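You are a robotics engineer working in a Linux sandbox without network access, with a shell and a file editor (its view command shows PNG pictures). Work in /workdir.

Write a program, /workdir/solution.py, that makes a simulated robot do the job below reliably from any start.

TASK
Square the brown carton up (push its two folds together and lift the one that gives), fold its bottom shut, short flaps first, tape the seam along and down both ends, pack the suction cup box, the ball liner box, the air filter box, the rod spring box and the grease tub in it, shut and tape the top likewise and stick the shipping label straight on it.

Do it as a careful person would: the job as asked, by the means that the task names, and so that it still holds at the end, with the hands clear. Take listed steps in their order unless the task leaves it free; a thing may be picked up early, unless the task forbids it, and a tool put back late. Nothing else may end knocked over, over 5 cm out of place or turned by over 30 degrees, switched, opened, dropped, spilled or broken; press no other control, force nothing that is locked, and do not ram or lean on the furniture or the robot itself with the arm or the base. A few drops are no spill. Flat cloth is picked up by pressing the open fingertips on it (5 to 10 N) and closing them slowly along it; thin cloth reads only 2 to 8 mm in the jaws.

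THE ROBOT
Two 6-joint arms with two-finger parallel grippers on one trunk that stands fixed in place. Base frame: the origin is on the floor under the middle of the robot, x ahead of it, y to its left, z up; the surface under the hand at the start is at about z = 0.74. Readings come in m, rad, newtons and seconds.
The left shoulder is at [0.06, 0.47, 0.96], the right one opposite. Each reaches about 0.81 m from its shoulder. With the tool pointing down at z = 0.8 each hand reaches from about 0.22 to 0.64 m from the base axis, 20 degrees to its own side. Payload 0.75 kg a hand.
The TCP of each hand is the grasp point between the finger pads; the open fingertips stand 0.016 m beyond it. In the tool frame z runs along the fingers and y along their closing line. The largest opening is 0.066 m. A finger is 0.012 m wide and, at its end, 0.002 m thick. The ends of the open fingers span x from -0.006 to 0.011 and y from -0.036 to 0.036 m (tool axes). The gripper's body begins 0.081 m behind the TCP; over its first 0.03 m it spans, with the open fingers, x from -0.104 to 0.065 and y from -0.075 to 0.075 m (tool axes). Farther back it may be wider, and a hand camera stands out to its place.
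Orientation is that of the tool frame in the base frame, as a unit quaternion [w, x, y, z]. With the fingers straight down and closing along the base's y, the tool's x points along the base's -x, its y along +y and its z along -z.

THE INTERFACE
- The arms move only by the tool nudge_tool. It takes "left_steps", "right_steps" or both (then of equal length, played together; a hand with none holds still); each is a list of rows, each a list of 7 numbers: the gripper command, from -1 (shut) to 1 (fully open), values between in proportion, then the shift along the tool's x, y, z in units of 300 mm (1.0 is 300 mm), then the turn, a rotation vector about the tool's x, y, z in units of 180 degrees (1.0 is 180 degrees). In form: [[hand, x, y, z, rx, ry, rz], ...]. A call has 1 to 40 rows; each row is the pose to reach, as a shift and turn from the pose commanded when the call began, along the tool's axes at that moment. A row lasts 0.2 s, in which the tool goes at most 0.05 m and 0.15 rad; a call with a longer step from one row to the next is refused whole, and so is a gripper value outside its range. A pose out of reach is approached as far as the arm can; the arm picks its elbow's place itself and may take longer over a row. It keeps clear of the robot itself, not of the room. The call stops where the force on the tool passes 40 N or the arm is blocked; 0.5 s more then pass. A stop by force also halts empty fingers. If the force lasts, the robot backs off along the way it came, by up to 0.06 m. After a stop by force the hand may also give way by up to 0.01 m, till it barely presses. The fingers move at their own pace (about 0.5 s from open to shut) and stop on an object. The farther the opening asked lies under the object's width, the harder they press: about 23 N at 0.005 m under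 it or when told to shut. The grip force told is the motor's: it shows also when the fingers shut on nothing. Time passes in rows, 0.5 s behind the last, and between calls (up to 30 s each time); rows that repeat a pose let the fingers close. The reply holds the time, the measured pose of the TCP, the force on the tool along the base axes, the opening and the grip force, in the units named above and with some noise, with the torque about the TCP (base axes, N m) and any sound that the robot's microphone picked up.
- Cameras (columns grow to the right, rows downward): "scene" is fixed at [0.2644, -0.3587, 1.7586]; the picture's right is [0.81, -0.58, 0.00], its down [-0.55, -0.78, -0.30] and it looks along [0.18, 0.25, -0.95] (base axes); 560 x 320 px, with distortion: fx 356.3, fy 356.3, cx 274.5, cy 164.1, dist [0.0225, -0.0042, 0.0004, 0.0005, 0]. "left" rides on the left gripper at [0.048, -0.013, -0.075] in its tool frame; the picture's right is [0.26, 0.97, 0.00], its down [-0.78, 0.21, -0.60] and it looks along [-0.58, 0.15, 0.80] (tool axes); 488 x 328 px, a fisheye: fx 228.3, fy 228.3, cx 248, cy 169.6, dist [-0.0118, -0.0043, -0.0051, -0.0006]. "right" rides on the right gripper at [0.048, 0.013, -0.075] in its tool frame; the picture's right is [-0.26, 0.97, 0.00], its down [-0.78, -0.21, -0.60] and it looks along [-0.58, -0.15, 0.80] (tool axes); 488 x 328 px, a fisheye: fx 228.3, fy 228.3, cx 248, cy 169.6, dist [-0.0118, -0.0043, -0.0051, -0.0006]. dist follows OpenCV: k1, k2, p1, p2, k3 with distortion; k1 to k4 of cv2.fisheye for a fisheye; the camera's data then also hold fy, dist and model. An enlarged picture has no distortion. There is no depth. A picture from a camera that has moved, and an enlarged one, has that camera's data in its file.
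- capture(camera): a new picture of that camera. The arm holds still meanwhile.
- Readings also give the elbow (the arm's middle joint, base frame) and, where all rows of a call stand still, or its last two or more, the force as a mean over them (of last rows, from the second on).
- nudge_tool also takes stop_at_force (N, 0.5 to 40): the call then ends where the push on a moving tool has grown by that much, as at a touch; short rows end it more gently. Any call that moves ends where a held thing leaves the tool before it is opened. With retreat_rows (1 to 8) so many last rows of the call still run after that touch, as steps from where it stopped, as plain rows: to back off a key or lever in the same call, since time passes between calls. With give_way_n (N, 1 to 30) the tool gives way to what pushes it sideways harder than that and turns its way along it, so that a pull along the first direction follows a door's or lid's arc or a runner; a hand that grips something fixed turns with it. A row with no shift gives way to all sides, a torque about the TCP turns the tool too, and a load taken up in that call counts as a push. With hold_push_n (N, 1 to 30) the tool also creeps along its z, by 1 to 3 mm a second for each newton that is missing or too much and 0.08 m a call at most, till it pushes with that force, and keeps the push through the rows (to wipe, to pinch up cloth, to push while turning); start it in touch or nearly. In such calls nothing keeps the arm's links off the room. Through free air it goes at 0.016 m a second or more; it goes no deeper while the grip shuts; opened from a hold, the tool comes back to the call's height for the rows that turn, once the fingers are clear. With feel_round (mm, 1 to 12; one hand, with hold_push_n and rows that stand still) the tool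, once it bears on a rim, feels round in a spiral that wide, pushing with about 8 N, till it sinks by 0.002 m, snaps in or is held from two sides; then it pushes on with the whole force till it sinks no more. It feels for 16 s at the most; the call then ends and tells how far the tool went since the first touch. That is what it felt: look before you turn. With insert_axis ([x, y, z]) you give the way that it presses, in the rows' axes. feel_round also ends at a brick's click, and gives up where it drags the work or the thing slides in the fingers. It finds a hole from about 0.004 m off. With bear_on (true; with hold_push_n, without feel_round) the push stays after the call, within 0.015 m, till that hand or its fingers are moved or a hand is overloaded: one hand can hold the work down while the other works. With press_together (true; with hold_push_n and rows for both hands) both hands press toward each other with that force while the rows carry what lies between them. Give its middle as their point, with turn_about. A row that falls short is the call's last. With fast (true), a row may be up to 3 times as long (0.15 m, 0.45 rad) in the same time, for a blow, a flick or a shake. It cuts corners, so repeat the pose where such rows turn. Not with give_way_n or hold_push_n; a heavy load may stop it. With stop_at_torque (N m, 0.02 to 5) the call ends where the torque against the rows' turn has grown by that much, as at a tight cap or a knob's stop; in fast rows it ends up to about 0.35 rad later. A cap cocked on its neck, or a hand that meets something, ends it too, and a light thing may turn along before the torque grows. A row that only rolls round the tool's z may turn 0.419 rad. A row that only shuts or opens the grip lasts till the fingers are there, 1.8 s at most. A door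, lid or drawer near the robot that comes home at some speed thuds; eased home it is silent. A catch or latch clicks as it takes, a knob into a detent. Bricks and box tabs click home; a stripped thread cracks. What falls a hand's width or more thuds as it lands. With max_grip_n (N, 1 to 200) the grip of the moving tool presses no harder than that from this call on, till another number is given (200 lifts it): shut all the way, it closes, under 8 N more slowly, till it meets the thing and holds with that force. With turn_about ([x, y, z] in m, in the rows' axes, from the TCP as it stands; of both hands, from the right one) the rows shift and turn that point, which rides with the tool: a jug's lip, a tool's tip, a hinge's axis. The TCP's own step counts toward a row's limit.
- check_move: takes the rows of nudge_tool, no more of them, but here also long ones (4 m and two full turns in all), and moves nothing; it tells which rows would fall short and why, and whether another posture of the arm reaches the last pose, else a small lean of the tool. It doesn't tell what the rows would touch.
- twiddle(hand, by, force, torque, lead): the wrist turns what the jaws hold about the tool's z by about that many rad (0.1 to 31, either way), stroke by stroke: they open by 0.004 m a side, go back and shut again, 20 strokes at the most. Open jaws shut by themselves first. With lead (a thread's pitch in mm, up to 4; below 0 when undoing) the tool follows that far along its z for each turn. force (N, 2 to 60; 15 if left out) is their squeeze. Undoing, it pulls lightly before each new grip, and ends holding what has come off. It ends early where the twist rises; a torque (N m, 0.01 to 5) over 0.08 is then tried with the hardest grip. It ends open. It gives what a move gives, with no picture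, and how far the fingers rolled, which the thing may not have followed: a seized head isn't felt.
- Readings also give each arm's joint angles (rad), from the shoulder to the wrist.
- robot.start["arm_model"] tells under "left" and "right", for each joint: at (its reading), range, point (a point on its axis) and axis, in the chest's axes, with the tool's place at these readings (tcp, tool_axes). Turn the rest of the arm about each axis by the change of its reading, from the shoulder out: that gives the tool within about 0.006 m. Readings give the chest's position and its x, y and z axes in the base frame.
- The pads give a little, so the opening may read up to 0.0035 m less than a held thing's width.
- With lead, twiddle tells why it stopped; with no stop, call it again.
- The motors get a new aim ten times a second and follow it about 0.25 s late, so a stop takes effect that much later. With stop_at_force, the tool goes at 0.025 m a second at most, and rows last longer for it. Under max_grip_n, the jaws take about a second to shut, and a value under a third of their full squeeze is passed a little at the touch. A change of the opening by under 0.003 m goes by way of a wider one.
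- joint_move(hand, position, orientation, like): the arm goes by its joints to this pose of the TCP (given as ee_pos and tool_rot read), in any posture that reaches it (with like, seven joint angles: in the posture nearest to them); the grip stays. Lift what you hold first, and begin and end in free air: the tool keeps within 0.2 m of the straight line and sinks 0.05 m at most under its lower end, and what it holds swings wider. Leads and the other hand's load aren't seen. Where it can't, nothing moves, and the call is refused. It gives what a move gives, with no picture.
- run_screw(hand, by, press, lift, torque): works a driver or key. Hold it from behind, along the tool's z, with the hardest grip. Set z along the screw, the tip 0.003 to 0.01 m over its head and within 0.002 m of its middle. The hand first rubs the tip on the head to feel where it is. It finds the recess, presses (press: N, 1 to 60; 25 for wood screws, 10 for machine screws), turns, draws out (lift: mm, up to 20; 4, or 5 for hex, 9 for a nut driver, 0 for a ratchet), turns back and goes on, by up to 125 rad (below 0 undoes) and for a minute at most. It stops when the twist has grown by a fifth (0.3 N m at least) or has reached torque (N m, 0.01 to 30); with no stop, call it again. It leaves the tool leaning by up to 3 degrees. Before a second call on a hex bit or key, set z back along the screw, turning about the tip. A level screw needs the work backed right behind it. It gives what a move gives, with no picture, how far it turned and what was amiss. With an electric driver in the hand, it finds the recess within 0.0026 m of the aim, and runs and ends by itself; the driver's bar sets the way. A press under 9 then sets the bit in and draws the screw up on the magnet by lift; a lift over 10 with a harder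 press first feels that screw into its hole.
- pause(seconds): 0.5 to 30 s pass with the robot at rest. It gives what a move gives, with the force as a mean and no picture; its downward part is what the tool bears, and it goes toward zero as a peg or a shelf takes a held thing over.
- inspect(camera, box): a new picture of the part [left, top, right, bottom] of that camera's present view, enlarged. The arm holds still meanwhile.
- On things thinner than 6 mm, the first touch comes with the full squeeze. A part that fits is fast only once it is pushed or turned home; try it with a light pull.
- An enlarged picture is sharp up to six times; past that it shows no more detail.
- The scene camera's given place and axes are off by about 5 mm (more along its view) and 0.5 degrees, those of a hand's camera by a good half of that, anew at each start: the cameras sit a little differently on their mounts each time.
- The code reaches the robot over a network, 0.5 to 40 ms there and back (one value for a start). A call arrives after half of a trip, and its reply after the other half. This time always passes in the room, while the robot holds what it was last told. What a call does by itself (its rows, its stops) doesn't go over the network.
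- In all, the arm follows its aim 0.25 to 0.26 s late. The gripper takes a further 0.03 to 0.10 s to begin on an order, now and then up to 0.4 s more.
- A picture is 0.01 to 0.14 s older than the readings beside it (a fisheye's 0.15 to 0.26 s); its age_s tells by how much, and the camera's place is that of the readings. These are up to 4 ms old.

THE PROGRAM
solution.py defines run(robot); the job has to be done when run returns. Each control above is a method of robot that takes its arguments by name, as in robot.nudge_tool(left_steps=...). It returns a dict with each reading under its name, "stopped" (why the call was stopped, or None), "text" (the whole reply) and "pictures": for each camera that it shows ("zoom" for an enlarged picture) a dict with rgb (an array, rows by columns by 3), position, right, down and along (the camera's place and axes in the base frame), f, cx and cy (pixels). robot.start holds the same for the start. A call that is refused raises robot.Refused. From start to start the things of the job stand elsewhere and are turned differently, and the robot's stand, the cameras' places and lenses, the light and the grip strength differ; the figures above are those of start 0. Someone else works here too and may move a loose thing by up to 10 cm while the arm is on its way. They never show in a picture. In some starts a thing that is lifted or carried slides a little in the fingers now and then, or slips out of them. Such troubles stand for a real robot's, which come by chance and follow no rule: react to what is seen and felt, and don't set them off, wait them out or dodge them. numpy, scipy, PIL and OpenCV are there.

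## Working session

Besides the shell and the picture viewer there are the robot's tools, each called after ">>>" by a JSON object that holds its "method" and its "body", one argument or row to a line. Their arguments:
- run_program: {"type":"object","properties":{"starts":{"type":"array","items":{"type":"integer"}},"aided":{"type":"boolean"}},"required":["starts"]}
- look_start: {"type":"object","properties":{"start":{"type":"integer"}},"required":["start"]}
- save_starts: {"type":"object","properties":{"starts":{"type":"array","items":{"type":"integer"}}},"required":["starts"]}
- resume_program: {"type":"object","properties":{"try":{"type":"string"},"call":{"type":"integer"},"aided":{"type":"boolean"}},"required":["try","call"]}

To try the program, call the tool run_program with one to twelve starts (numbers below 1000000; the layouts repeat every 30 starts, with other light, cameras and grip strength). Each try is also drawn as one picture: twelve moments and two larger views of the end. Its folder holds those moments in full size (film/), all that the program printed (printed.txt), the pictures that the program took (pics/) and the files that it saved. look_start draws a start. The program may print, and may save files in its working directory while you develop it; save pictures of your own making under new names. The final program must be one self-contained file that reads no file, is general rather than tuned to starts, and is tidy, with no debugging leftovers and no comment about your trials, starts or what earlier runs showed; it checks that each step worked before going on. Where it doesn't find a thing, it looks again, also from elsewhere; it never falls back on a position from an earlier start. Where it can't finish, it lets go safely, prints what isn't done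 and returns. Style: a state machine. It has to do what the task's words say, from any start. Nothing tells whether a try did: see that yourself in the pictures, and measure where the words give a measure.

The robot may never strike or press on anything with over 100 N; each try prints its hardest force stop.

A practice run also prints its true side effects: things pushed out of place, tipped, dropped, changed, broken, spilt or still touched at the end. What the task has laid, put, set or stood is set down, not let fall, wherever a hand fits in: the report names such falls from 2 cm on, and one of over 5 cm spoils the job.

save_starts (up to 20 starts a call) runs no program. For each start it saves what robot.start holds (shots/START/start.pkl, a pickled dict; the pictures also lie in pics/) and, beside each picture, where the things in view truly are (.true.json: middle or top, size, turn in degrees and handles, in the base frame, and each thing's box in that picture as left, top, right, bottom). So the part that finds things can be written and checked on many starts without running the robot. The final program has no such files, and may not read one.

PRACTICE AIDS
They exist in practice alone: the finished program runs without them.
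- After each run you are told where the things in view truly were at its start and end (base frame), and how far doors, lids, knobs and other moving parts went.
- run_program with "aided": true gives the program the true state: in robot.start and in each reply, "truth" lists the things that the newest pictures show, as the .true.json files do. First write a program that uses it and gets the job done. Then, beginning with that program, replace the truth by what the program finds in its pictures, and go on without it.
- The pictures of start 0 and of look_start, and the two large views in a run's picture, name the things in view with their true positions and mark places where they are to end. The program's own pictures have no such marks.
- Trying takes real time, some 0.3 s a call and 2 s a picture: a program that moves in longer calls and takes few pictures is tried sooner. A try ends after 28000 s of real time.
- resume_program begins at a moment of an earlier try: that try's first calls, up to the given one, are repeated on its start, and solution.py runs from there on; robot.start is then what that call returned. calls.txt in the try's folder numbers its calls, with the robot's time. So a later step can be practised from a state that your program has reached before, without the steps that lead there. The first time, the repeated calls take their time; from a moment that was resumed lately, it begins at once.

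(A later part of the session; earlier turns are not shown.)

```bash
cd /workdir; for d in runs/079_start*; do echo "## $d"; grep -v "^  \|^==" $d/out.txt | grep -v ^TRUE | uniq -c | cut -c1-260; grep "ROLL\|TAPE" $d/out.txt | tr '\n' ' ' | cut -c1-300; echo; done; tail -20 runs/079_start55/printed.txt | cut -c1-200
```

```text
## runs/079_start32
      1 check_tape: tape is missing down the far end of the bottom
      2 spread: a long flap did not stay out
      1 spread: stopped (right hand): the arm was blocked; the commanded pose is now the measured one
      1 letting go: stopped in row 7 (right hand): the arm was blocked (upper arm on something outside); the commanded pose is now the measured one
      1 spread: stopped (right hand): the arm was blocked; the commanded pose is now the measured one
      1 letting go: stopped in row 7 (right hand): the arm was blocked (upper arm on something outside); the commanded pose is now the measured one
      1 Not done: the job stopped at "spread", at the carton's top with 0 goods packed.
  ROLL rs   TAPE [ 3 16 20 17 17 11 10]   TAPE [10  9]   TAPE [2 1]   ROLL rrrrrrrrrrrrrrrs   TAPE [ 9  8 10 13 17 20 22]   TAPE [69 70]   TAPE [40 37] 

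## runs/079_start33
      1 make_room: the air filter box has been moved
      1 The carton is packed, taped and labelled.
  ROLL rrrrrrrrrrrrrrrrrs   TAPE [44 42 37 33 28 21 14]   TAPE [69 68]   TAPE [36 34]   ROLL rrrrrrrrrrrrrrrrrrs   TAPE [44 42 39 34 29 23 17]   TAPE [64 64]   TAPE [42 40] 

## runs/079_start34
      1 pack: a finger came down on the rod spring box
      1 Traceback (most recent call last):
      1 _pickle.PicklingError: Can't pickle <class '<run_path>.Good'>: import of module '<run_path>' failed
  ROLL rrrrrrrrrrrrrrrrrs   TAPE [46 44 41 38 36 32 28]   TAPE [68 68]   TAPE [42 40] 

## runs/079_start37
      1 make_room: the right hand cannot reach [0.548 0.065 0.776]
      4 fold_short: a short flap did not stay folded
      1 Not done: the job stopped at "fold_short", at the carton's bottom with 0 goods packed.

## runs/079_start42
      2 pack: the air filter box has been moved
      1 pack: the rod spring box has been moved
      1 The carton is packed, taped and labelled.
  ROLL rrrrrrrrrrrrrrrrrrs   TAPE [48 45 43 40 37 33 30]   TAPE [65 65]   TAPE [26 27]   ROLL rrrrrrrrrrrrrrrrsrs   TAPE [48 47 44 41 39 36 34]   TAPE [61 60]   TAPE [39 39] 

## runs/079_start44
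      1 The carton is packed, taped and labelled.
  ROLL rrrrrrrrrrrrrrrrrs   TAPE [36 32 28 24 20 15 10]   TAPE [63 65]   TAPE [23 23]   ROLL rrrrrrrrrrrrrrrrrrs   TAPE [38 34 31 28 24 20 16]   TAPE [58 58]   TAPE [41 40] 

## runs/079_start45
      1 The carton is packed, taped and labelled.
  ROLL rrrrsrrrrrrrrrrs   TAPE [ 2 19 37 32 25 16  8]   TAPE [72 72]   TAPE [13 13]   ROLL rrrrrrrrrrrrrrrrs   TAPE [46 43 40 34 27 20 13]   TAPE [62 62]   TAPE [33 33] 

## runs/079_start49
      1 check_tape: tape is missing along the seam of the bottom
      1 The carton is packed, taped and labelled.
  ROLL rrrrsrsrrrrrrrrs   TAPE [ 1 13  1  1 24 17  9]   TAPE [71 68]   TAPE [36 36]   ROLL rrrrrrrrrrrrrrrrs   TAPE [44 40 36 31 25 18 10]   TAPE [69 69]   TAPE [26 27]   ROLL rrrrrrrrrrrrrrrs   TAPE [43 41 38 33 27 21 13]   TAPE [62 61]   TAPE [40 37] 

## runs/079_start52
      2 make_room: the rod spring box has been moved
      1 pack: the ball liner box has been moved
      1 pack: the rod spring box has been moved
      1 The carton is packed, taped and labelled.
  ROLL rrrrrrrrrrrrrrrrrrs   TAPE [18 13  9  7  7 10 14]   TAPE [68 66]   TAPE [42 42]   ROLL rrrrrrrrrrrrrrrrrs   TAPE [24 19 15 11  7  6  8]   TAPE [63 61]   TAPE [41 41] 

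## runs/079_start55
      2 check_tape: tape is missing down the near end of the top
      1 WATCHDOG
  ROLL rrrrrrrrrrrrrrrrrs   TAPE [32 27 22 17 12  8  6]   TAPE [70 73]   TAPE [43 40]   ROLL rrrrrrrrrrrrrsrs   TAPE [35 32 27 23 18 14 10]   TAPE [3 1]   TAPE [42 41]   ROLL rrrrrrrrrrrrrs   TAPE [36 32 27 23 18 14 10]   TAPE [2 2]   TAPE [42 41] 

## runs/079_start69
      1 pack: the air filter box has been moved
      1 The carton is packed, taped and labelled.
  ROLL rrrrrrrrrrrrrrrrrs   TAPE [37 31 24 15  8  5 11]   TAPE [67 68]   TAPE [37 37]   ROLL rrrrrrrrrrrrrrrrrs   TAPE [39 33 27 20 13  7  7]   TAPE [64 65]   TAPE [43 38] 

## runs/079_start87
      1 make_room: the air filter box has been moved
      1 The carton is packed, taped and labelled.
  ROLL rrrrrrrrrrrrrrrrrrs   TAPE [24 21 15 11  8  7  9]   TAPE [74 72]   TAPE [35 34]   ROLL rrrrrrrrrrrrrrrrs   TAPE [28 26 22 18 13  9  8]   TAPE [65 62]   TAPE [48 44] 
```

```bash
cd /workdir; cut -c1-230 runs/079_start37/out.txt | tail -48; echo; grep -n "== set_upright" runs/079_start32/out.txt; sed -n '/== lay_on_side/,$p' runs/079_start32/out.txt | cut -c1-230 | head -50
```

```text
  216 m L (403 -48 948) lag(-0 -2 -2) F(6 -8 0) w0 | R (438 -180 946) lag(-1 1 -4) F(-0 0 -4) w0 >> lb68 rb71
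  217 m L (401 -25 1022) lag(3 -2 -3) F(0 -1 -2) w0 | R (443 -204 1023) lag(0 0 -3) F(0 2 -3) w0 
  218 SEE carton (405 -114) yaw 103 skew -3 flaps [12. 72.  0.  0.] ERR (-5 1) 2.0 true lb68 rb71 bb0 fb0 lw88 rw88 bw92 lt-0 q 0.51 cpu 1.3
fold_short: a short flap did not stay folded
  219 s L (331 358 1035) lag(1 -1 1) F(4 -2 2) w0 >> TEAL(436 410 791)-90/0
  220 s R (331 -459 1066) lag(1 1 2) F(4 2 2) w0 >> TEAL(435 412 750)-91/0
== 220 fold_short t=309 cpu=37
  221 SEE carton (405 -115) yaw 103 skew -4 flaps [12. 72.  0.  0.] ERR (-5 -0) 1.7 true rb71 rw88 fb0 lw88 q 0.55 cpu 0.8
  222 s L (391 13 1031) lag(-1 0 -0) F(-4 6 -2) w0 
  223 s R (446 -237 1030) lag(-1 -1 -1) F(-6 -2 -2) w0 
  224 m L (391 12 985) lag(-2 -1 4) F(0 -0 2) w0 | R (448 -236 981) lag(1 1 0) F(1 1 2) w0 
  225 m L (406 -52 903) lag(4 -0 6) F(1 -1 4) w0 | R (439 -173 902) lag(2 -1 5) F(1 -1 4) w0 >> lb106 rb108
  226 m L (401 -44 883) lag(1 -8 11) F(6 -10 4) w0 | R (437 -182 875) lag(-3 6 4) F(-0 3 3) w0 >> C(409 -113 916)101 lb127 rb136
  227 m L (400 -47 947) lag(-2 -2 -2) F(5 -8 0) w0 | R (437 -178 946) lag(-1 2 -3) F(0 1 -4) w0 >> lb71 rb75
  228 m L (395 -22 1023) lag(-2 -0 -3) F(0 -2 -3) w0 | R (441 -199 1024) lag(-1 3 -2) F(0 0 -3) w0 
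  229 SEE carton (403 -112) yaw 102 skew -4 flaps [10. 76.  0.  0.] ERR (-5 2) 1.3 true lb71 rb75 bb0 fb0 lw88 rw88 bw92 lt-0 q 0.51 cpu 1.1
fold_short: a short flap did not stay folded
  230 s L (331 358 1035) lag(0 -1 1) F(3 -4 2) w0 >> TEAL(436 410 791)-90/0
  231 s R (331 -459 1066) lag(1 1 2) F(4 1 1) w0 >> TEAL(435 412 750)-91/0
== 231 fold_short t=327 cpu=39
  232 SEE carton (403 -113) yaw 103 skew -4 flaps [10. 76.  0.  0.] ERR (-5 1) 1.7 true rb75 rw88 fb0 lw88 q 0.55 cpu 0.6
  233 s L (388 17 1031) lag(-2 0 -0) F(-4 5 -2) w0 
  234 s R (444 -238 1030) lag(-1 -1 -1) F(-5 -4 -1) w0 
  235 m L (389 16 983) lag(-2 -1 2) F(0 -1 3) w0 | R (446 -236 981) lag(0 1 0) F(0 0 3) w0 
  236 m L (402 -50 905) lag(2 -0 7) F(2 0 4) w0 | R (438 -171 902) lag(2 -1 5) F(2 1 3) w0 >> lb105 rb108
  237 m L (398 -43 883) lag(0 -8 12) F(6 -10 5) w0 | R (437 -181 876) lag(-1 5 5) F(0 3 5) w0 >> C(407 -112 916)101 lb127 rb136
  238 m L (399 -45 948) lag(-1 -2 -2) F(5 -8 0) w0 | R (434 -175 947) lag(-2 2 -3) F(-0 1 -2) w0 >> lb73 rb77
  239 m L (395 -22 1023) lag(-1 -2 -2) F(0 -1 -3) w0 | R (439 -199 1025) lag(-1 2 -1) F(-0 0 -4) w0 
  240 SEE carton (401 -111) yaw 102 skew -4 flaps [10. 76.  0.  0.] ERR (-5 2) 1.1 true lb73 rb77 bb0 fb0 lw88 rw88 bw92 lt-0 q 0.50 cpu 1.2
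fold_short: a short flap did not stay folded
  241 s L (331 358 1035) lag(0 -1 1) F(3 -1 1) w0 >> TEAL(436 410 791)-90/0
  242 s R (331 -459 1066) lag(1 1 2) F(3 1 3) w0 >> TEAL(435 412 750)-91/0
== 242 fold_short t=345 cpu=42
  243 SEE carton (402 -112) yaw 102 skew -4 flaps [10. 76.  0.  0.] ERR (-4 1) 1.5 true rb77 rw88 fb0 lw88 q 0.53 cpu 0.7
  244 s L (388 19 1031) lag(-1 0 -0) F(-4 5 -2) w0 
  245 s R (443 -237 1029) lag(-1 -1 -1) F(-6 -3 -2) w0 
  246 m L (388 18 982) lag(-1 -1 2) F(0 -0 2) w0 | R (443 -236 981) lag(-0 -1 -0) F(1 1 1) w0 
  247 m L (402 -49 901) lag(2 -1 4) F(0 -0 5) w0 | R (436 -170 902) lag(3 -1 5) F(2 -1 4) w0 >> lb108 rb108
  248 m L (396 -40 883) lag(-1 -7 12) F(4 -9 4) w0 | R (432 -179 875) lag(-3 6 4) F(0 2 4) w0 >> C(404 -109 916)101 lb127 rb136
  249 m L (396 -43 947) lag(-2 -2 -3) F(5 -8 0) w0 | R (432 -173 948) lag(-3 3 -2) F(0 0 -3) w0 >> lb74 rb79
  250 m L (395 -18 1021) lag(0 -0 -4) F(1 -0 -4) w0 | R (436 -197 1025) lag(-1 2 -1) F(0 1 -3) w0 
  251 SEE carton (399 -109) yaw 102 skew -3 flaps [ 6. 76.  0.  0.] ERR (-5 1) 1.1 true lb74 rb79 bb0 fb0 lw88 rw88 bw92 lt-0 q 0.50 cpu 1.2
fold_short: a short flap did not stay folded
  252 s L (331 359 1035) lag(0 -1 1) F(3 -2 3) w0 >> TEAL(436 410 791)-90/0
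  253 s R (331 -459 1066) lag(1 1 2) F(4 2 2) w0 >> TEAL(435 412 750)-91/0
Not done: the job stopped at "fold_short", at the carton's bottom with 0 goods packed.
== 253 end t=363 cpu=44
TRUE (array([ 0.404, -0.11 ,  0.916]), 101.0, 'rb79 rw88 fb0 lw88')
```

```bash
cd /workdir; tail -32 runs/079_start34/out.txt | cut -c1-230; echo; sed -n '/== gather/,$p' runs/079_start55/out.txt | cut -c1-200 | head -70
```

```text
  485 m R (387 -181 776) lag(0 -1 -0) F(1 2 1) w41 >> FILT(391 -183 775)38/10
  486 m R (386 -181 776) lag(-0 -1 -0) F(0 1 2) w50 >> FILT(389 -184 765)39/3
  487 m R (387 -181 967) lag(0 -1 -2) F(0 0 -3) w50 
== 487 pack t=765 cpu=60
  488 SEE rod spring box (523 188 754) yaw 2 ERR (-2 -2 0) 0 tilt 0 q 0.00 cpu 0.1
  SHIFT rod spring box left Grasp(turn=180, lean=0, roll=0) (343 58 754)
  490 s L (526 188 823) lag(1 0 3) F(-7 4 0) w62 >> TEAL(386 360 791)-90/0
  491 m L (527 188 793) lag(2 -0 3) F(1 -0 2) w60 
  492 HAND rod spring box (2 -2)
  493 m L (524 189 788) lag(-2 1 -2) F(-2 2 2) w60 >> TEAL(385 362 750)-91/0
  494 m L (527 186 756) lag(0 -0 6) F(-3 3 9) w59 
pack: a finger came down on the rod spring box
  495 m L (526 189 757) lag(-0 2 7) F(-12 10 12) w64 
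  496 m L (524 187 844) lag(-2 1 -6) F(1 -1 -3) w66 >> TEAL(387 355 771)-89/0
  498 s L (332 359 1035) lag(2 -1 2) F(4 -2 2) w66 
  499 m R (388 -181 971) lag(1 -0 2) F(3 1 -0) w62 
  500 m R (394 -179 1067) lag(-1 0 -1) F(-7 -5 -4) w62 >> TEAL(385 362 750)-91/0
  502 s R (330 -460 1065) lag(-0 0 2) F(4 -0 2) w62 
== 502 pack t=787 cpu=61
Traceback (most recent call last):
  File "solution.py", line 2608, in run
    job.run(*([START or ck['state']] if ck else []))
    ~~~~~~~^^^^^^^^^^^^^^^^^^^^^^^^^^^^^^^^^^^^^^^^^
  File "solution.py", line 1885, in run
    state = getattr(self, state)()
  File "solution.py", line 2598, in g
    print(f'== {r.n} {name} t={r.last.get("clock", 0):.0f} cpu={time.process_time():.0f}'); s.save(name)
                                                                                            ~~~~~~^^^^^^
  File "solution.py", line 2554, in save
    open(f'ck_{s.arms.robot.n}.bin', 'wb').write(zlib.compress(pickle.dumps(ck)))
                                                               ~~~~~~~~~~~~^^^^
_pickle.PicklingError: Can't pickle <class '<run_path>.Good'>: import of module '<run_path>' failed
```

View /workdir/runs/079_start32/film.png

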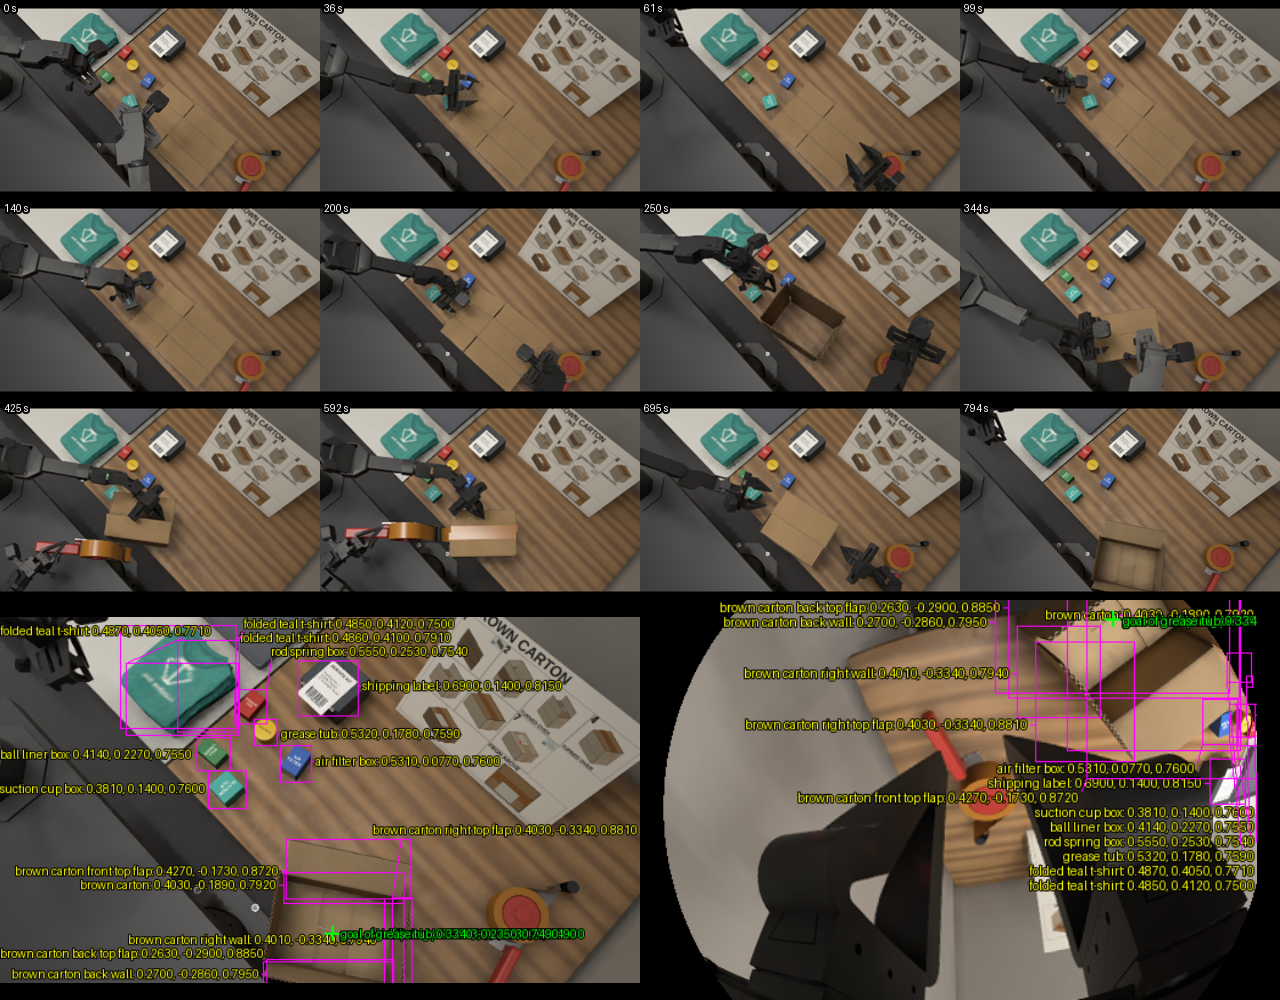

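```bash
cd /workdir; awk '/ set_upright /{f=1} f' runs/079_start32/out.txt | cut -c1-210 | head -52; echo; awk '/ gather /{f=1} f' runs/079_start55/out.txt | awk '/ seat_gun /{f=1} f' | cut -c1-190 | head -64
```

```text
== 389 set_upright t=683 cpu=55
  390 s L (403 39 978) lag(-0 -0 -1) F(2 -0 -3) w66 
  392 s L (407 34 985) lag(1 -0 0) F(5 -3 -3) w66 
  393 s L (406 37 904) lag(2 -0 3) F(2 -1 3) w66 
  396 s R (472 -267 963) lag(-0 -1 -1) F(5 -0 -2) w0 
  397 s R (468 -266 903) lag(0 0 2) F(-1 0 2) w0 
  398 m L (406 28 822) lag(-0 1 1) F(-3 4 3) w66 | R (465 -258 822) lag(-1 -2 1) F(-5 -0 2) w0 
  399 m L (417 4 823) lag(4 5 1) F(-7 17 5) w66 | R (462 -234 820) lag(2 -6 -0) F(6 -12 -2) w0 >> C(491 -102 824)101
  400 m L (351 -60 817) lag(-2 4 -6) F(-8 13 2) w66 | R (500 -250 826) lag(4 -4 4) F(0 -8 2) w0 >> C(421 -153 764)127
  401 m L (353 -61 806) lag(0 4 -2) F(-8 13 5) w66 | R (500 -253 810) lag(4 -6 2) F(11 -8 -2) w0 >> C(420 -155 751)127
  402 m L (335 -41 808) lag(0 0 -1) F(3 -5 -5) w66 | R (514 -268 809) lag(0 2 1) F(-7 -0 2) w0 
  403 m L (326 -31 887) lag(-0 -1 -2) F(4 -4 -3) w66 | R (523 -279 886) lag(-1 2 -2) F(-0 1 -4) w0 
== 403 spread t=708 cpu=55
  405 SEE carton (431 -155) yaw 126 skew 4 flaps [0. 0. 0. 0.] ERR (12 -1) -1.2 true rt-0 lt-0 rw88 lw88 rb90 lb90 bt0 ft8 q 0.31 cpu 2.9
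  406 s L (328 -33 971) lag(-0 0 -2) F(2 -2 -3) w66 
  407 s L (440 -56 1068) lag(-0 0 0) F(-8 6 -3) w66 
  408 s L (446 -63 976) lag(0 -0 5) F(-0 1 1) w66 
  409 s R (523 -279 1029) lag(-1 2 0) F(5 0 0) w0 
  411 s R (347 -149 972) lag(2 0 1) F(4 4 0) w0 
  412 m L (437 -73 921) lag(0 -2 19) F(-4 4 11) w0 | R (355 -142 902) lag(-0 0 1) F(0 0 2) w0 >> ft14
  413 m L (504 -22 836) lag(2 1 4) F(2 -1 2) w0 | R (290 -187 835) lag(0 2 3) F(-1 0 8) w0 >> C(352 -147 761)155 bt-16 ft-37
  STOP stopped in row 4 (right hand): the force on the tool passed its limit at 54 N (the readings are from after the
  414 m L (496 -25 817) lag(0 0 -1) F(-3 3 -2) w0 | R (295 -178 838) lag(0 0 0) F(-1 2 7) w0 >> C(353 -146 756)155
  415 m L (491 -36 916) lag(7 -0 24) F(10 -7 -1) w0 | R (309 -179 895) lag(1 -2 4) F(-2 -1 -2) w0 >> C(340 -154 749)161
  416 m L (487 -34 994) lag(3 2 22) F(-0 1 -3) w0 | R (309 -179 973) lag(1 -3 2) F(0 0 -3) w0 
  417 s R (330 -459 1063) lag(-0 1 -0) F(0 2 -4) w0 
  419 s L (331 359 1036) lag(1 -1 2) F(4 -2 2) w0 
  420 SEE carton (350 -169) yaw 154 skew 10 flaps [0. 0. 0. 0.] ERR (10 -15) -7.1 true bt-14 rt-0 bw92 lt-0 rw88 q 0.33 cpu 4.2
spread: a long flap did not stay out
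== 420 spread t=735 cpu=63
  422 SEE carton (361 -157) yaw 162 skew 8 flaps [0. 0. 0. 0.] ERR (21 -3) 0.8 true bt-14 rt-0 bw92 lt-0 rw88 q 0.33 cpu 2.6
  423 s L (310 -72 971) lag(-4 0 -0) F(-3 7 -2) w0 
  424 s R (297 -204 971) lag(2 -0 -0) F(1 0 3) w0 
  425 m L (310 -86 904) lag(0 -2 3) F(0 -2 2) w0 | R (300 -193 901) lag(2 -1 -0) F(0 -1 3) w0 
  426 m L (334 -9 835) lag(-2 -1 3) F(-0 -0 2) w0 | R (272 -267 831) lag(-2 1 -1) F(-0 1 4) w0 >> C(352 -206 777)132
  427 m L (332 -16 811) lag(1 1 1) F(-2 5 2) w0 | R (279 -260 814) lag(2 -2 3) F(-8 -10 18) w0 >> C(358 -198 790)129 bt-8
  428 m L (328 -27 889) lag(0 1 -2) F(0 -1 -2) w0 | R (280 -248 892) lag(-0 -1 1) F(0 -1 -4) w0 >> C(334 -235 749)124 bt-14 ft-43
  429 m L (328 -27 969) lag(-1 1 -2) F(1 0 -3) w0 | R (280 -247 972) lag(-1 1 0) F(0 -0 -3) w0 
  430 s R (330 -459 1063) lag(-0 1 -0) F(-1 0 -3) w0 
  432 s L (331 360 1036) lag(1 -0 2) F(4 -3 2) w0 
  433 SEE carton (351 -241) yaw 127 skew 6 flaps [  0.   0. -42.   0.] ERR (17 -6) 3.1 true rt-0 bt-14 rw88 bw92 ft-43 q 0.41 cpu 4.5
spread: a long flap did not stay out
== 433 spread t=759 cpu=70
  434 SEE carton (348 -238) yaw 124 skew 7 flaps [  0.   0. -42.   0.] ERR (14 -3) 0.4 true rt-0 bt-14 rw88 bw92 ft-43 q 0.41 cpu 0.6
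  435 s L (434 -94 950) lag(-1 0 1) F(-8 8 -1) w0 
  STOP stopped (right hand): the arm was blocked; the commanded pose is now the measured one
  436 s R (228 -303 967) lag(0 -0 0) F(-2 -0 -3) w0 
spread: stopped (right hand): the arm was blocked; the commanded pose is now the measured one
  437 m L (435 -94 951) lag(-1 -0 2) F(4 -3 1) w12 
  438 m L (437 -62 1039) lag(-1 2 3) F(-9 8 -4) w12 
  439 s L (331 359 1036) lag(1 -1 2) F(4 -2 2) w12 
  440 m R (230 -302 970) lag(1 1 3) F(1 0 -4) w12 

== 643 seat_gun t=1016 cpu=69
  644 m R (563 -528 1087) lag(1 0 -6) F(8 -2 -1) w22 >> GUN(588 -497 1081)20/28
  646 m R (347 -312 990) lag(-1 -2 -4) F(2 5 -6) w22 >> GUN(361 -352 994)-46/91
  647 m R (346 -312 991) lag(-2 -2 -4) F(2 5 -6) w22 
  SEAT Seat(droop=54.0, along=-0.1955, across=-0.00925) {'name': 'red tape gun', 'centre': [0.361, -0.352, 0.994], 'size': [0.307, 0.125, 0.058], 'yaw': -46.0, 'tilt': 91, 'foot_top_z': [0.8
== 648 tape t=1028 cpu=70
  649 SEE carton (438 -142) yaw 147 skew 0 flaps [90. 90. 90. 90.] ERR (5 -1) -0.0 true lt90 lw88 ft90 bt89 lb90 bw92 fb90 q 0.51 cpu 0.9
  WAY (0, 55)
  650 m R (512 -229 1238) lag(1 2 -7) F(-5 -2 -8) w22 >> GUN(528 -253 1210)-5/102
  651 m R (569 -206 1075) lag(2 -0 -7) F(-6 -3 -7) w22 >> GUN(577 -233 1045)-42/88
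  652 m R (569 -206 1075) lag(2 0 -7) F(-3 -2 -7) w22 
  653 m R (603 -230 989) lag(0 -1 2) F(-9 -3 -5) w22 >> GUN(605 -251 955)-119/88
  654 m R (570 -200 985) lag(-7 13 -2) F(13 1 -5) w23 rip >> GUN(577 -224 952)-50/88
  655 m R (551 -186 1030) lag(-10 16 0) F(12 2 -2) w23 rip >> GUN(561 -212 999)-38/88
  656 m R (530 -184 1037) lag(-0 -2 1) F(6 2 0) w22 rip >> GUN(539 -211 1006)-41/88
  657 m R (468 -143 1037) lag(1 -2 1) F(6 3 1) w22 rip rip rip >> GUN(478 -171 1007)-40/88
  658 m L (400 24 906) lag(-1 -1 -0) F(3 -7 -1) w66 
  660 s L (465 -99 930) lag(-0 1 2) F(-6 6 1) w66 
  661 m L (466 -100 874) lag(1 1 5) F(1 -1 1) w0 
  662 m L (471 -105 849) lag(6 -4 26) F(-2 3 12) w0 
  664 m R (260 -10 1003) lag(-4 -0 -5) F(-1 -5 -4) w22 rip rip rip rip rip rip rip >> GUN(280 -45 988)-36/88
  665 m R (180 45 934) lag(-1 -0 2) F(1 -7 -2) w22 >> GUN(202 8 939)-35/90
  666 m R (207 24 931) lag(-10 2 -1) F(-5 9 -6) w22 >> GUN(230 -13 934)-34/89
  667 m R (210 24 896) lag(-7 2 3) F(-3 0 -1) w23 >> GUN(233 -13 898)-34/89
  668 m R (204 29 1037) lag(-2 1 -3) F(-1 2 -9) w23 snap rip snap >> GUN(226 -8 1027)-35/88
  669 m R (407 -104 1149) lag(-2 -1 2) F(-4 -5 -8) w23 >> GUN(419 -134 1119)-37/89
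  670 m L (466 -100 920) lag(1 0 -3) F(0 0 -3) w0 
  ROLL rrrrrrrrrrrrrsrs
  671 m R (387 -131 1218) lag(-2 0 -2) F(-0 2 -6) w23 >> GUN(403 -157 1187)-16/96
  673 m R (560 -535 967) lag(-1 -1 3) F(-7 1 -5) w22 >> GUN(589 -506 950)18/42
  674 m R (463 -556 760) lag(5 -0 7) F(1 -0 0) w22 >> GUN(501 -530 773)12/2
  675 m R (462 -557 760) lag(4 -1 6) F(2 0 2) w50 >> GUN(500 -531 769)13/0
  676 m R (461 -556 880) lag(3 -0 6) F(1 -0 -3) w50 
== 676 check_tape t=1114 cpu=72
  677 SEE carton (437 -142) yaw 147 skew -0 flaps [90. 90. 90. 90.] ERR (4 -1) -0.1 true ft90 lt90 bt90 rt90 lw88 fb90 rw88 q 0.40 cpu 0.7
  678 s L (331 359 1035) lag(1 -1 2) F(4 -2 2) w0 
  TAPE [35 32 27 23 18 14 10]
  680 s L (307 -31 907) lag(-2 0 1) F(-2 6 0) w0 
  681 m L (307 -33 908) lag(-2 -2 2) F(-1 4 -0) w66 
  TAPE [3 1]
  685 s R (547 -259 908) lag(-0 -0 2) F(-7 -2 0) w50 
  686 m R (547 -259 908) lag(-0 0 2) F(-8 -2 -0) w66 
  TAPE [42 41]
check_tape: tape is missing down the near end of the top
  688 m L (308 -33 908) lag(-1 -2 2) F(-1 3 1) w66 
  689 m L (301 -18 1000) lag(0 0 -3) F(0 0 -4) w66 
  690 s L (332 359 1035) lag(1 -1 2) F(4 -4 2) w66 
  691 m R (548 -258 908) lag(0 1 2) F(-5 -1 0) w66 
  692 m R (550 -273 1001) lag(-0 1 -2) F(-6 -2 -3) w66 >> TEAL(437 355 771)-89/0
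  694 s R (331 -459 1065) lag(1 1 1) F(4 0 1) w66 >> TEAL(435 362 750)-91/0
== 694 fold_left t=1138 cpu=73
  695 SEE carton (436 -142) yaw 147 skew -1 flaps [90. 90. 53. 53.] ERR (3 -1) -0.2 true bt90 bw92 rt90 rw88 q 0.38 cpu 0.6
  696 s R (459 -157 949) lag(-2 1 1) F(-5 -5 -1) w66 
  697 m R (461 -157 910) lag(-0 1 2) F(0 0 2) w66 
  698 m R (460 -156 843) lag(-1 1 13) F(-2 -2 18) w66 
== 698 hold_flaps t=1145 cpu=74
  699 SEE carton (437 -141) yaw 148 skew -1 flaps [90. 90. 90. 90.] ERR (4 0) 0.5 true bt90 rt90 ft90 lt90 bw92 rw88 bb90 fb90 q 0.43 cpu 0.7
  700 s L (342 -83 919) lag(-2 -1 1) F(-2 7 -1) w66 
  701 m L (377 -103 869) lag(-1 0 3) F(-5 10 -0) w66 
  702 m L (381 -108 847) lag(2 -4 20) F(-4 4 12) w66 
  WAY (0, 55)
  703 m R (409 -240 947) lag(-0 1 -1) F(5 4 -1) w66 >> SPRI(361 -133 761)-125/0
== 703 take_gun t=1154 cpu=75
  704 SEE tape gun (533 -512 772) yaw 13.4 q 0.00 cpu 0.3
```

```bash
cd /workdir; grep -n "def spreading" -A26 f/e_moves.py; grep -n "def tipping" -A32 f/e_moves.py; grep -n "def taping" -A52 f/e_moves.py; grep -n "def find_carton" -A22 f/f_bench.py; grep -n "def fit_carton" -B32 -A40 f/d_vision.py
```

```text
327:def spreading(carton, stretch):
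328-    """Both long flaps are bent right out, to let the hand into the carton; the left hand leans more by stretch."""
329-    def both(angle, reach=0.055, gap=0.0):
330-        t, m, lean = carton.along, carton.across, np.interp(-angle, (0, 90), (25, 20))
331-        return [tip_at(carton.on_flap(side, angle, reach, -0.005 - gap) + t * 0.06, R, 0)
332-                for side, R in (('left', leaning(m + 1.2 * t, lean + stretch, t)), ('right', leaning(-m, lean, -m)))]
333-
334-    start = min(carton.left, carton.right, 0)
335-    return [together(0.08, [both(start, 0.125, 0.01), both(start, 0.1, 0.022), both(start, gap=0.022)]),
336-            together(0.045, [both(angle) for angle in np.linspace(start, -110, 8)]), home(together(0.045, [both(-122), both(-135)], 2)),
337-            together(0.05, [both(angle) for angle in (-110, -85, -60, -40)]),
338-            together(0.1, [[raised(key, 0.08) for key in both(-40)]])]
339-
340-
341-def gathering(carton):
342-    """Both long flaps are pushed back past upright."""
343-    def both(angle, reach=None):
344-        t, m = carton.along, carton.across
345-        reach = reach or np.interp(angle, (-80, -50, 0), (0.08, 0.065, 0.055))
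346-        return [tip_at(carton.on_flap('left', angle, reach, 0.004) + t * 0.085,
347-                       leaning(0.35 * m + t, np.interp(angle, (-50, 30), (66, 55)), t), 0),
348-                tip_at(carton.on_flap('right', angle, reach, 0.004) + t * 0.065,
349-                       leaning(-m, np.interp(angle, (-60, 0), (28, 22)), -m), OPEN)]
350-
351-    return [together(0.08, [[raised(key, 0.1) for key in both(-85, 0.105)], both(-85, 0.105)]),
352-            together(0.045, [both(angle) for angle in range(-80, 26, 15)], 2), together(0.05, [both(0), both(-30)]),
353-            together(0.1, [[raised(key, 0.08) for key in both(-45, 0.07)]])]
120:def tipping(start, end, top, tilts):
121-    """Both hands squeeze the carton by its ends and carry it, by way of a height, while the left one tips it away from the robot.
122-
123-    start and end each give the middle of the line between the hands and that line's yaw.
124-    """
125-    def both(share, z, tilt, gap=-0.004):
126-        yaw = start[1] + share * wrap(end[1] - start[1])
127-        t, centre, keys = heading(yaw), (start[0] + share * (end[0] - start[0])) * FLAT + UP * z, []
128-        right = heading(min(yaw, 78 + yaw / 4)), 0.15 * tilt - 12, np.interp(z, (UPRIGHT, ON_SIDE), (33, 27)), 0
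129-        for sign, axis, turn, cone, opening in ((-1, t, tilt, 30, OPEN), (1, *right)):
130-            side = rot(axis, turn) @ UP
131-            R = frame(sign * axis * cosd(cone) - side * sind(cone), -side)
132-            keys.append((*tip_at(centre - sign * t * (OUTSIDE + gap), R, opening, POINT), sign * t * 8 * (gap < 0)))
133-        return keys
134-
135-    low, high, (first, last) = start[0][2], end[0][2], tilts
136-    carry = [both(share, np.interp(share, (0.15, 0.45, 0.8, 1), (min(top, low + 0.04), top, top, high + 0.015)),
137-                  np.interp(share, (0.15, 1), tilts)) for share in np.linspace(0.15, 1, 7)]
138-    return [together(0.1, [both(0, low + 0.08, first, 0.035), both(0, low, first, 0.025)]),
139-            on_ends(together(0.03, [both(0, low, first, 0), both(0, low, first)], 1)),
140-            together(0.08, carry), on_ends(together(0.03, [both(1, high, last)], 1)),
141-            together(0.04, [both(1, high, last, 0), both(1, high, last, 0.025)]), together(0.1, [both(1, high + 0.08, last * 2 / 3, 0.04)])]
142-
143-
144-def held_at(carton, height):
145-    return carton.centre + UP * height, carton.yaw
146-
147-
148-def standing(tube, goal):
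149-    """The tube is tipped up, so that its bottom flaps point upward."""
150-    return tipping((tube.middle, tube.yaw + 180), held_at(goal, TABLE + FLAT_HALF[1]), 0.91, (-45, 45))
151-
152-
302:def taping(carton, seat, tilt):
303-    """The roller's way: up the far end, with the gun at this tilt, and onto the top; along the rest of it, down the near end and off."""
304-    def roller(speed, *places):
305-        return stroke(speed, 1, right=[(*seat.tool(*gun_upright(carton.at(along, 0, CARD / 2 + up), t, lean)), 0, push * way)
306-                                       for along, up, lean, push, way in places])
307-
308-    t, wall, top = carton.along, OUTSIDE + ROLLER_RADIUS, ROLLER_RADIUS - 0.008
309-    steep, low = (82, -0.054) if carton.crease == Carton.ON_FLAPS else (72, -0.042)
310-    return ([roller(0.1, (-0.153, 0.05, 14, 0, t), (-0.153, 0.015, 14, 0, t), (-0.15, low, tilt, 0, t)),
311-             roller(0.03, (0.002 - wall, low, tilt, 0, t), (0.01 - wall, low, tilt, 8, t)),
312-             roller(0.012, (0.01 - wall, -0.03, tilt + 1, 8, t), (0.01 - wall, -0.002, tilt + 6, 8, t)),
313-             roller(0.02, (0.006 - wall, 0.012, tilt + 8, 1, t), (0.006 - OUTSIDE, 0.018, 14, 0, t), (0.01 - OUTSIDE, top, 14, 6, -UP)),
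314-             roller(0.02, (-0.04, top, 16, 6, -UP))],
315-            [roller(0.025, (0.04, top, 28, 6, -UP), (0.095, top, 38, 6, -UP), (OUTSIDE + 0.001, top, 43, 5, -UP)),
316-             roller(0.04, (OUTSIDE + 0.012, top, 50, 0, t), (OUTSIDE + 0.04, 0.004, 66, 0, t), (OUTSIDE + 0.038, -0.005, steep, 0, t)),
317-             roller(0.03, (wall - 0.018, -0.005, steep, 2, -t)), roller(0.012, (wall - 0.018, low - 0.002, steep, 2, -t)),
318-             roller(0.05, (wall + 0.008, low, steep, 0, t), (OUTSIDE + 0.035, 0, 70, 0, t), (OUTSIDE + 0.04, 0.06, 55, 0, t)),
319-             roller(0.1, (0, 0.12, 25, 0, t))])
320-
321-
322-def eyeing(hand, point, toward, height):
323-    """A hand's camera looks down at a point from one side."""
324-    return [stroke(0.1, 2, **{hand: tip_at(point + (unit(toward) * 0.9 + UP) * height, leaning(toward, 22, toward), OPEN)})]
325-
326-
327-def spreading(carton, stretch):
328-    """Both long flaps are bent right out, to let the hand into the carton; the left hand leans more by stretch."""
329-    def both(angle, reach=0.055, gap=0.0):
330-        t, m, lean = carton.along, carton.across, np.interp(-angle, (0, 90), (25, 20))
331-        return [tip_at(carton.on_flap(side, angle, reach, -0.005 - gap) + t * 0.06, R, 0)
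332-                for side, R in (('left', leaning(m + 1.2 * t, lean + stretch, t)), ('right', leaning(-m, lean, -m)))]
333-
334-    start = min(carton.left, carton.right, 0)
335-    return [together(0.08, [both(start, 0.125, 0.01), both(start, 0.1, 0.022), both(start, gap=0.022)]),
336-            together(0.045, [both(angle) for angle in np.linspace(start, -110, 8)]), home(together(0.045, [both(-122), both(-135)], 2)),
337-            together(0.05, [both(angle) for angle in (-110, -85, -60, -40)]),
338-            together(0.1, [[raised(key, 0.08) for key in both(-40)]])]
339-
340-
341-def gathering(carton):
342-    """Both long flaps are pushed back past upright."""
343-    def both(angle, reach=None):
344-        t, m = carton.along, carton.across
345-        reach = reach or np.interp(angle, (-80, -50, 0), (0.08, 0.065, 0.055))
346-        return [tip_at(carton.on_flap('left', angle, reach, 0.004) + t * 0.085,
347-                       leaning(0.35 * m + t, np.interp(angle, (-50, 30), (66, 55)), t), 0),
348-                tip_at(carton.on_flap('right', angle, reach, 0.004) + t * 0.065,
349-                       leaning(-m, np.interp(angle, (-60, 0), (28, 22)), -m), OPEN)]
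350-
351-    return [together(0.08, [[raised(key, 0.1) for key in both(-85, 0.105)], both(-85, 0.105)]),
352-            together(0.045, [both(angle) for angle in range(-80, 26, 15)], 2), together(0.05, [both(0), both(-30)]),
353-            together(0.1, [[raised(key, 0.08) for key in both(-45, 0.07)]])]
354-
186:    def find_carton(self, free=HANDS, **flaps):
187-        def fit(picture, attempt):
188-            return fit_carton(picture, self.carton, flaps, *((0.035, 14, 0.3), (0.09, 24, 0.2), (0.12, 36, 0.16))[attempt])
189-
190-        self.carton = self.seek('carton', fit, self.carton.boxes(), free, 0.1)
191-
192-    def view_from(self, hand):
193-        data = self.arms.robot.capture(camera=hand)['pictures'][hand]
194-        (p0, R0), (p1, R1) = self.arms[hand].read_pose, self.arms[hand].pose
195-        return Picture(data, R1 @ R0.T, p1 + R1 @ R0.T @ (data['position'] - p0) - data['position'])
196-
197-    def correction(self, name, place, shift):
198-        """What to add to a thing's place, when a hand's camera shows it shifted by so much (None: not at all).
199-
200-        A big shift means that it has been moved, unless the scene camera has found it in the same place twice.
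201-        """
202-        confirmed = self.doubted is not None and norm(self.doubted - place) < 0.008
203-        self.doubted = None
204-        if shift is not None and norm(shift) < (0.03 if confirmed else 0.02):
205-            return shift * 0.65
206-        if not confirmed:
207-            self.doubted = place
208-            raise Trouble(f'the {name} has been moved')
335-        found.append((scores.max(), guess._replace(x=guess.x + dx, y=guess.y + dy)))
336-    return [shape for _, shape in sorted(found, reverse=True)]
337-
338-
339-def refine(picture, shape, lines, steps, scales=(2, 1, 0.4)):
340-    """The nearest fit of a shape's edges, its score, and the mean support of the edges that are in view."""
341-    def score(x):
342-        return picture.support(*lines(type(shape)(*x)), 0.9).sum()
343-
344-    shape = type(shape)(*climb(score, shape, steps, scales).tolist())
345-    free = sample(picture.free, picture.project(lines(shape)[0]))
346-    return score(shape), score(shape) / max(free.sum(), 0.4 * len(free)), shape
347-
348-
349-def fit_flat(picture, middle, reach, yaws):
350-    """The flat carton, sought round a place, or None."""
351-    guesses = [Tube(*(middle - heading(yaw) * FLAT_HALF[0])[:2], yaw, 2) for yaw in yaws]
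352-    found = search(picture, guesses, flat_lines, reach, 3.0 if reach > 0.1 else 2.0)[:3]
353-    _, quality, tube = max(refine(picture, guess, flat_lines, V(0.001, 0.001, 0.3, 0), (4, 2, 1, 0.4)) for guess in found)
354-    return tube if quality > 0.32 else None
355-
356-
357-def fit_tube(picture, guess):
358-    """The opened carton as it lies, or None."""
359-    def lines(tube):
360-        return box_lines(tube.boxes(), picture.eye)
361-
362-    found = search(picture, [guess._replace(yaw=guess.yaw + turn) for turn in range(-16, 17, 2)], lines, 0.06)[:4]
363-    _, quality, tube = max(refine(picture, tube, lines, V(0.001, 0.001, 0.4, 0)) for tube in found)
364-    return tube if quality > 0.22 else None
365-
366-
367:def fit_carton(picture, guess, flaps, reach, turn, least):
368-    """The standing carton near a guess, or None; flaps gives the range of angles for each flap that is to be measured."""
369-    def lines(carton):
370-        return box_lines(carton.boxes(), picture.eye)
371-
372-    def with_flaps(carton):
373-        for side, (low, high) in flaps.items():
374-            def score(option, side=side):
375-                points, runs = box_lines([option.flap(side)], picture.eye, option.boxes())
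376-                return (picture.support(points, runs, 0.9) - 0.05).sum() if len(points) else 0
377-
378-            carton = max((carton._replace(**{side: angle}) for angle in np.arange(low, high + 1, 2.0)), key=score)
379-        return carton
380-
381-    guesses = [guess._replace(yaw=guess.yaw + angle) for angle in np.arange(-turn, turn + 1, 1.5)]
382-    steps = V(0.001, 0.001, 0.4, 0.7, *[1.5 * (side in flaps) for side in SIDES], 0)
383-    fits = [refine(picture, with_flaps(carton), lines, steps) for carton in search(picture, guesses, lines, reach)[:2]]
384-    carton = search(picture, [max(fits)[2]], lines, 0.012)[0]
385-    _, quality, carton = max(fits + [refine(picture, with_flaps(carton), lines, steps)])
386-    return with_flaps(carton) if quality > least else None
387-
388-
389-def tape_signs(picture, points, across):
390-    """By how much the colour differs, at each of these points of the carton's middle line, from the bare card to its sides."""
391-    steps = np.r_[np.linspace(-0.014, 0.014, 8), np.linspace(0.045, 0.07, 4), np.linspace(-0.07, -0.045, 4)]
392-    uv = picture.project(np.array(points)[:, None] + steps[:, None] * across)
393-    hue = np.stack([sample(picture.colour[..., n], uv) for n in (1, 2)])
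394-    return tape_contrast(np.hypot(*(np.median(hue[..., :8], 2) - np.median(hue[..., 8:], 2))))
395-
396-
397-def tape_contrast(values):
398-    return values
399-
400-
401-def finger_shape(p, R, width, side):
402-    """The last 25 mm of a finger; the last four points are where it is cut off."""
403-    sections = [(x, side * (width / 2 + y), z) for xs, ys, z in (((-0.0013, 0.0057), (0, 0.002), 0.0163),
404-                                                                ((-0.0098, 0.0147), (0.002, 0.011), -0.009)) for x in xs for y in ys]
405-    return p + np.array(sections) @ R.T
406-
407-
```

```bash
cd /workdir; cat tmp/off.py; awk '/ gather /{f=1} f' runs/079_start33/out.txt | awk '/ seat_gun /{f=1} f' | cut -c1-150 | sed -n '5,24p'; grep -h "SEAT" runs/079_start55/out.txt | cut -c1-70;  grep -n "def take" -A26 f/f_bench.py; grep -n "^def on_top" -B22 -A10 f/e_moves.py; head -5 runs/079_start55/calls.txt | cut -c1-300
```

```text
"""offline: J,L=restore('067_start9', call) gives a Dev job with the readings of that call"""
import sys,os,glob,pickle,zlib
os.environ['OMP_NUM_THREADS']=os.environ['OPENBLAS_NUM_THREADS']='1'
src=''.join(open(f).read() for f in sorted(glob.glob('/workdir/f/[a-z]_*.py')))
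exec(compile(src,'all','exec'),globals())
from util import load
_logs={}
class Stub:
    start=None; truth={}; n=0; now={}
def restore(run,call):
    d=glob.glob(f'/workdir/runs/{run}')[0]
    if d not in _logs: _logs[d]=load(d)
    L=_logs[d]; n=max(k for k in (int(os.path.basename(f)[3:-4]) for f in glob.glob(d+'/ck_*.bin')) if k<=call)
    ck=pickle.loads(zlib.decompress(open(f'{d}/ck_{n}.bin','rb').read()))
    J=Dev(Stub(),ck); J.state=ck['state']; base=ck['n']-(n if os.path.exists(d+'/ck_0.bin') else 0)
    first=min(int(os.path.basename(f)[3:-4]) for f in glob.glob(d+'/ck_*.bin')); L=[None]*first+L
    for k in range(call,max(first-1,call-30),-1):
        if 'left_ee_pos' in L[k][2]:
            for h in HANDS: J.arms[h].read(L[k][2]); J.arms[h].aim=J.arms[h].angles+J.arms[h].offsets
            break
    return J,L
def zoom(J,L,call,masked=True): return J.shown(L[call][2]['pictures']['zoom'],masked)
def truth(L,call): return {t['name']:t for t in L[call][2].get('truth') or []}
def draw(P,*pointsets,scale=1.5):
    im=cv2.resize(P.data['rgb'][...,::-1].copy(),None,fx=scale,fy=scale)
    for pts,c in zip(pointsets,[(255,0,255),(255,255,0),(0,255,0),(0,255,255)]*3):
        uv=pts if pts.shape[1]==2 else P.project(pts)
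        for u in uv*scale: cv2.circle(im,tuple(int(round(a)) for a in u),1,c,-1)
    return im
  646 m R (348 -233 1059) lag(-0 -3 -5) F(1 -1 -2) w22 
  SEAT Seat(droop=54.5, along=-0.198, across=-0.008) {'name': 'red tape gun', 'centre': [0.37, -0.273, 1.063], 'size': [0.307, 0.125, 0.058], 'yaw': -
== 647 tape t=1052 cpu=77
  648 SEE carton (438 -143) yaw 146 skew 1 flaps [90. 90. 90. 90.] ERR (-3 1) -0.7 true lt90 lw88 ft90 bt90 lb90 bw92 fb90 q 0.57 cpu 0.7
  WAY (0, 55)
  649 m R (541 -221 1156) lag(-2 -1 -11) F(-8 -2 -8) w22 >> GUN(560 -247 1125)-24/94
  650 m R (561 -210 1078) lag(-4 -1 -6) F(-6 -3 -6) w22 >> GUN(577 -238 1046)-48/87
  651 m R (566 -209 1082) lag(0 1 -2) F(-6 -3 -6) w22 >> GUN(582 -236 1051)-44/88
  652 m R (605 -235 987) lag(4 -2 -3) F(-8 -2 -6) w22 >> GUN(614 -257 950)-115/88
  653 m R (579 -211 985) lag(2 5 -5) F(12 -0 -3) w22 rip >> GUN(590 -235 948)-71/87
  654 m R (559 -195 1032) lag(-2 11 -0) F(11 1 -1) w22 rip rip rip >> GUN(574 -220 998)-45/88
  655 m R (534 -189 1037) lag(5 -4 -1) F(7 4 3) w22 >> GUN(550 -217 1005)-44/88
  656 m R (472 -146 1038) lag(6 -3 -1) F(5 4 3) w22 rip rip rip >> GUN(490 -175 1007)-42/88
  657 m L (406 24 906) lag(1 -1 0) F(4 -7 -1) w66 
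  659 s L (465 -101 931) lag(-1 -0 3) F(-6 6 1) w66 
  660 m L (465 -102 873) lag(-2 -1 5) F(1 -1 2) w0 
  661 m L (469 -108 850) lag(2 -7 27) F(-3 3 12) w0 
  663 m R (263 -7 1003) lag(-1 2 -7) F(-1 -7 -4) w22 rip rip rip rip rip rip rip rip >> GUN(290 -42 987)-38/88
  664 m R (183 49 929) lag(3 2 -4) F(1 -8 -3) w22 >> GUN(213 12 934)-37/89
  665 m R (208 28 926) lag(-9 5 -6) F(-6 11 -7) w22 rip >> GUN(238 -8 931)-36/89
  SEAT Seat(droop=54.375, along=-0.1965, across=-0.008749999999999999)
  SEAT Seat(droop=54.0, along=-0.1955, across=-0.00925) {'name': 'red 
  SEAT Seat(droop=53.375, along=-0.19725, across=-0.009) {'name': 'red
  SEAT Seat(droop=53.5, along=-0.19575, across=-0.00975) {'name': 'red
291:    def take(self, hand, good, grasp):
292-        arm, box = self.arms[hand], self.goods[good]
293-        key = (*good_key(box, grasp), opening_for(good, grasp))
294-        self.approach([stroke(0, **{hand: [raised(key, 0.07), key]})], **{hand: 1})
295-        self.arms.move(**{hand: raised(key, 0.04)}, hold=1)
296-        seen = fit_good(self.view_from(hand), good)
297-        box = box._replace(centre=box.centre + self.correction(good.name, box.centre, seen and seen.centre - box.centre))
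298-        key = good_key(box, grasp)
299-        self.arms.settle(hand)
300-        self.arms.move(0.05, hold=1, **{hand: [raised(key, 0.036), key]})
301-        if arm.lag[2] > 0.006:
302-            self.spoilt.add((hand, good, grasp))
303-            raise Trouble(f'a finger came down on the {good.name}')
304-        self.arms.grip(hand, 0)
305-        self.check_held(hand, good)
306-        p, R = arm.goal
307-        arm.load = [Box((box.centre - p) @ R, R.T @ box.axes @ rotz(wrap(grasp.turn, 90)), box.half)]
308-        self.in_hand = hand, good, grasp, self.goods.pop(good)
309-        self.arms.move(0.1, **{hand: raised(key, 0.07)})
310-        self.check_held(hand, good)
311-
312-    def check_held(self, hand, good):
313-        if abs(self.arms[hand].width + 0.002 - good.size[1] / 1000) > 0.006:
314-            self.arms[hand].load, self.in_hand = [], None
315-            raise Trouble(f'the {good.name} is not in the {hand} hand')
316-
317-    def put(self, hand, good, key, height, opening):
--
364:        def takes(way):
365-            moved = box._replace(centre=box.centre + way)
366-            return sum(len(self.grasps(hand, good, moved, solids, relay_grasps(good))) for hand in HANDS) / len(turns_of(good))
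367-
368-        rim, least, ways = skin(box, 0.012), takes(0) + 1, []
369-        for way in sorted((V(*step, 0) for step in grid(0.18, 0.018)), key=norm):
370-            if len(ways) < 24 and box.centre[0] + way[0] > self.near + 0.05 and around.gap(rim + way) > 0.005 and \
371-                    min(around.gap(rim + way * share) for share in (0.2, 0.4, 0.6, 0.8)) > min(0.003, around.gap(rim)):
372-                ways += [way] * (takes(way) > least)
373-        ways.sort(key=lambda way: 30 * norm(way) - min(takes(way), least + 6))
374-        for way, lean, swing, hand, turn in itertools.product(ways, (15, 30, 45, 58), (0, 25, -25), HANDS, (0, 90, 180, 270)):
375-            toward = heading(bearing(self.arms[hand].kin.shoulder - box.centre) + swing)
376-            strokes = nudging(hand, box, leaning(toward, lean, toward) @ rotz(turn), way)
377-            if self.room_for(hand, strokes[:1], things + [box], 1) > 0.002 and self.room_for(hand, strokes, things, 1) > 0.002:
378-                self.arms.grip(hand, 0)
379-                self.perform(strokes, **{hand: 1})
380-                self.goods[good] = box._replace(centre=box.centre + way)
381-                return True
382-        return False
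383-
384-    def set_down(self, hand, good, grasp, goal):
385-        self.put(hand, good, raised(good_key(goal, grasp), -0.001), 0.07, opening_for(good, grasp))
386-        self.goods[good] = goal
387-
388-    def shift(self, good, hand, grasp, goal):
389-        self.take(hand, good, grasp)
390-        self.set_down(hand, good, grasp, goal)
15-    return Stroke(speed, {hand: [way] if isinstance(way, tuple) else way for hand, way in ways.items()}, hold)
16-
17-
18-def together(speed, pairs, hold=0):
19-    return stroke(speed, hold, left=[pair[0] for pair in pairs], right=[pair[1] for pair in pairs])
20-
21-
22-def home(part):
23-    """The same stroke, where meeting a firm stop is as good as getting to its end."""
24-    return part._replace(may_stop=True)
25-
26-
27-def on_flap(part, hand):
28-    """The same stroke, after which a hand has to have a flap between its fingers."""
29-    return part._replace(check=(lambda arms: arms[hand].width > 0.001, 'the fingers have missed the flap'))
30-
31-
32-def on_ends(part):
33-    """The same stroke, after which the carton has to be between the hands."""
34-    return part._replace(check=(lambda arms: norm(arms.left.tip - arms.right.tip) > 0.227, 'the carton is not between the hands'))
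35-
36-
37:def on_top(part, hand, carton):
38-    """The same stroke, after which a hand has to rest on the shut flaps."""
39-    return part._replace(check=(lambda arms: -0.012 < arms[hand].tip[2] - carton.crease < 0.016, 'the flaps do not lie shut'))
40-
41-
42-def keys_of(strokes, hand):
43-    return [key for part in strokes for key in part.ways.get(hand, [])]
44-
45-
46-def mix(start, end, share):
47-    """A carton or tube part of the way from one place to another."""
1 1.8 s joint_move
2 3.8 s joint_move
3 3.8 s inspect
4 3.8 s inspect
5 4.0 s inspect
```

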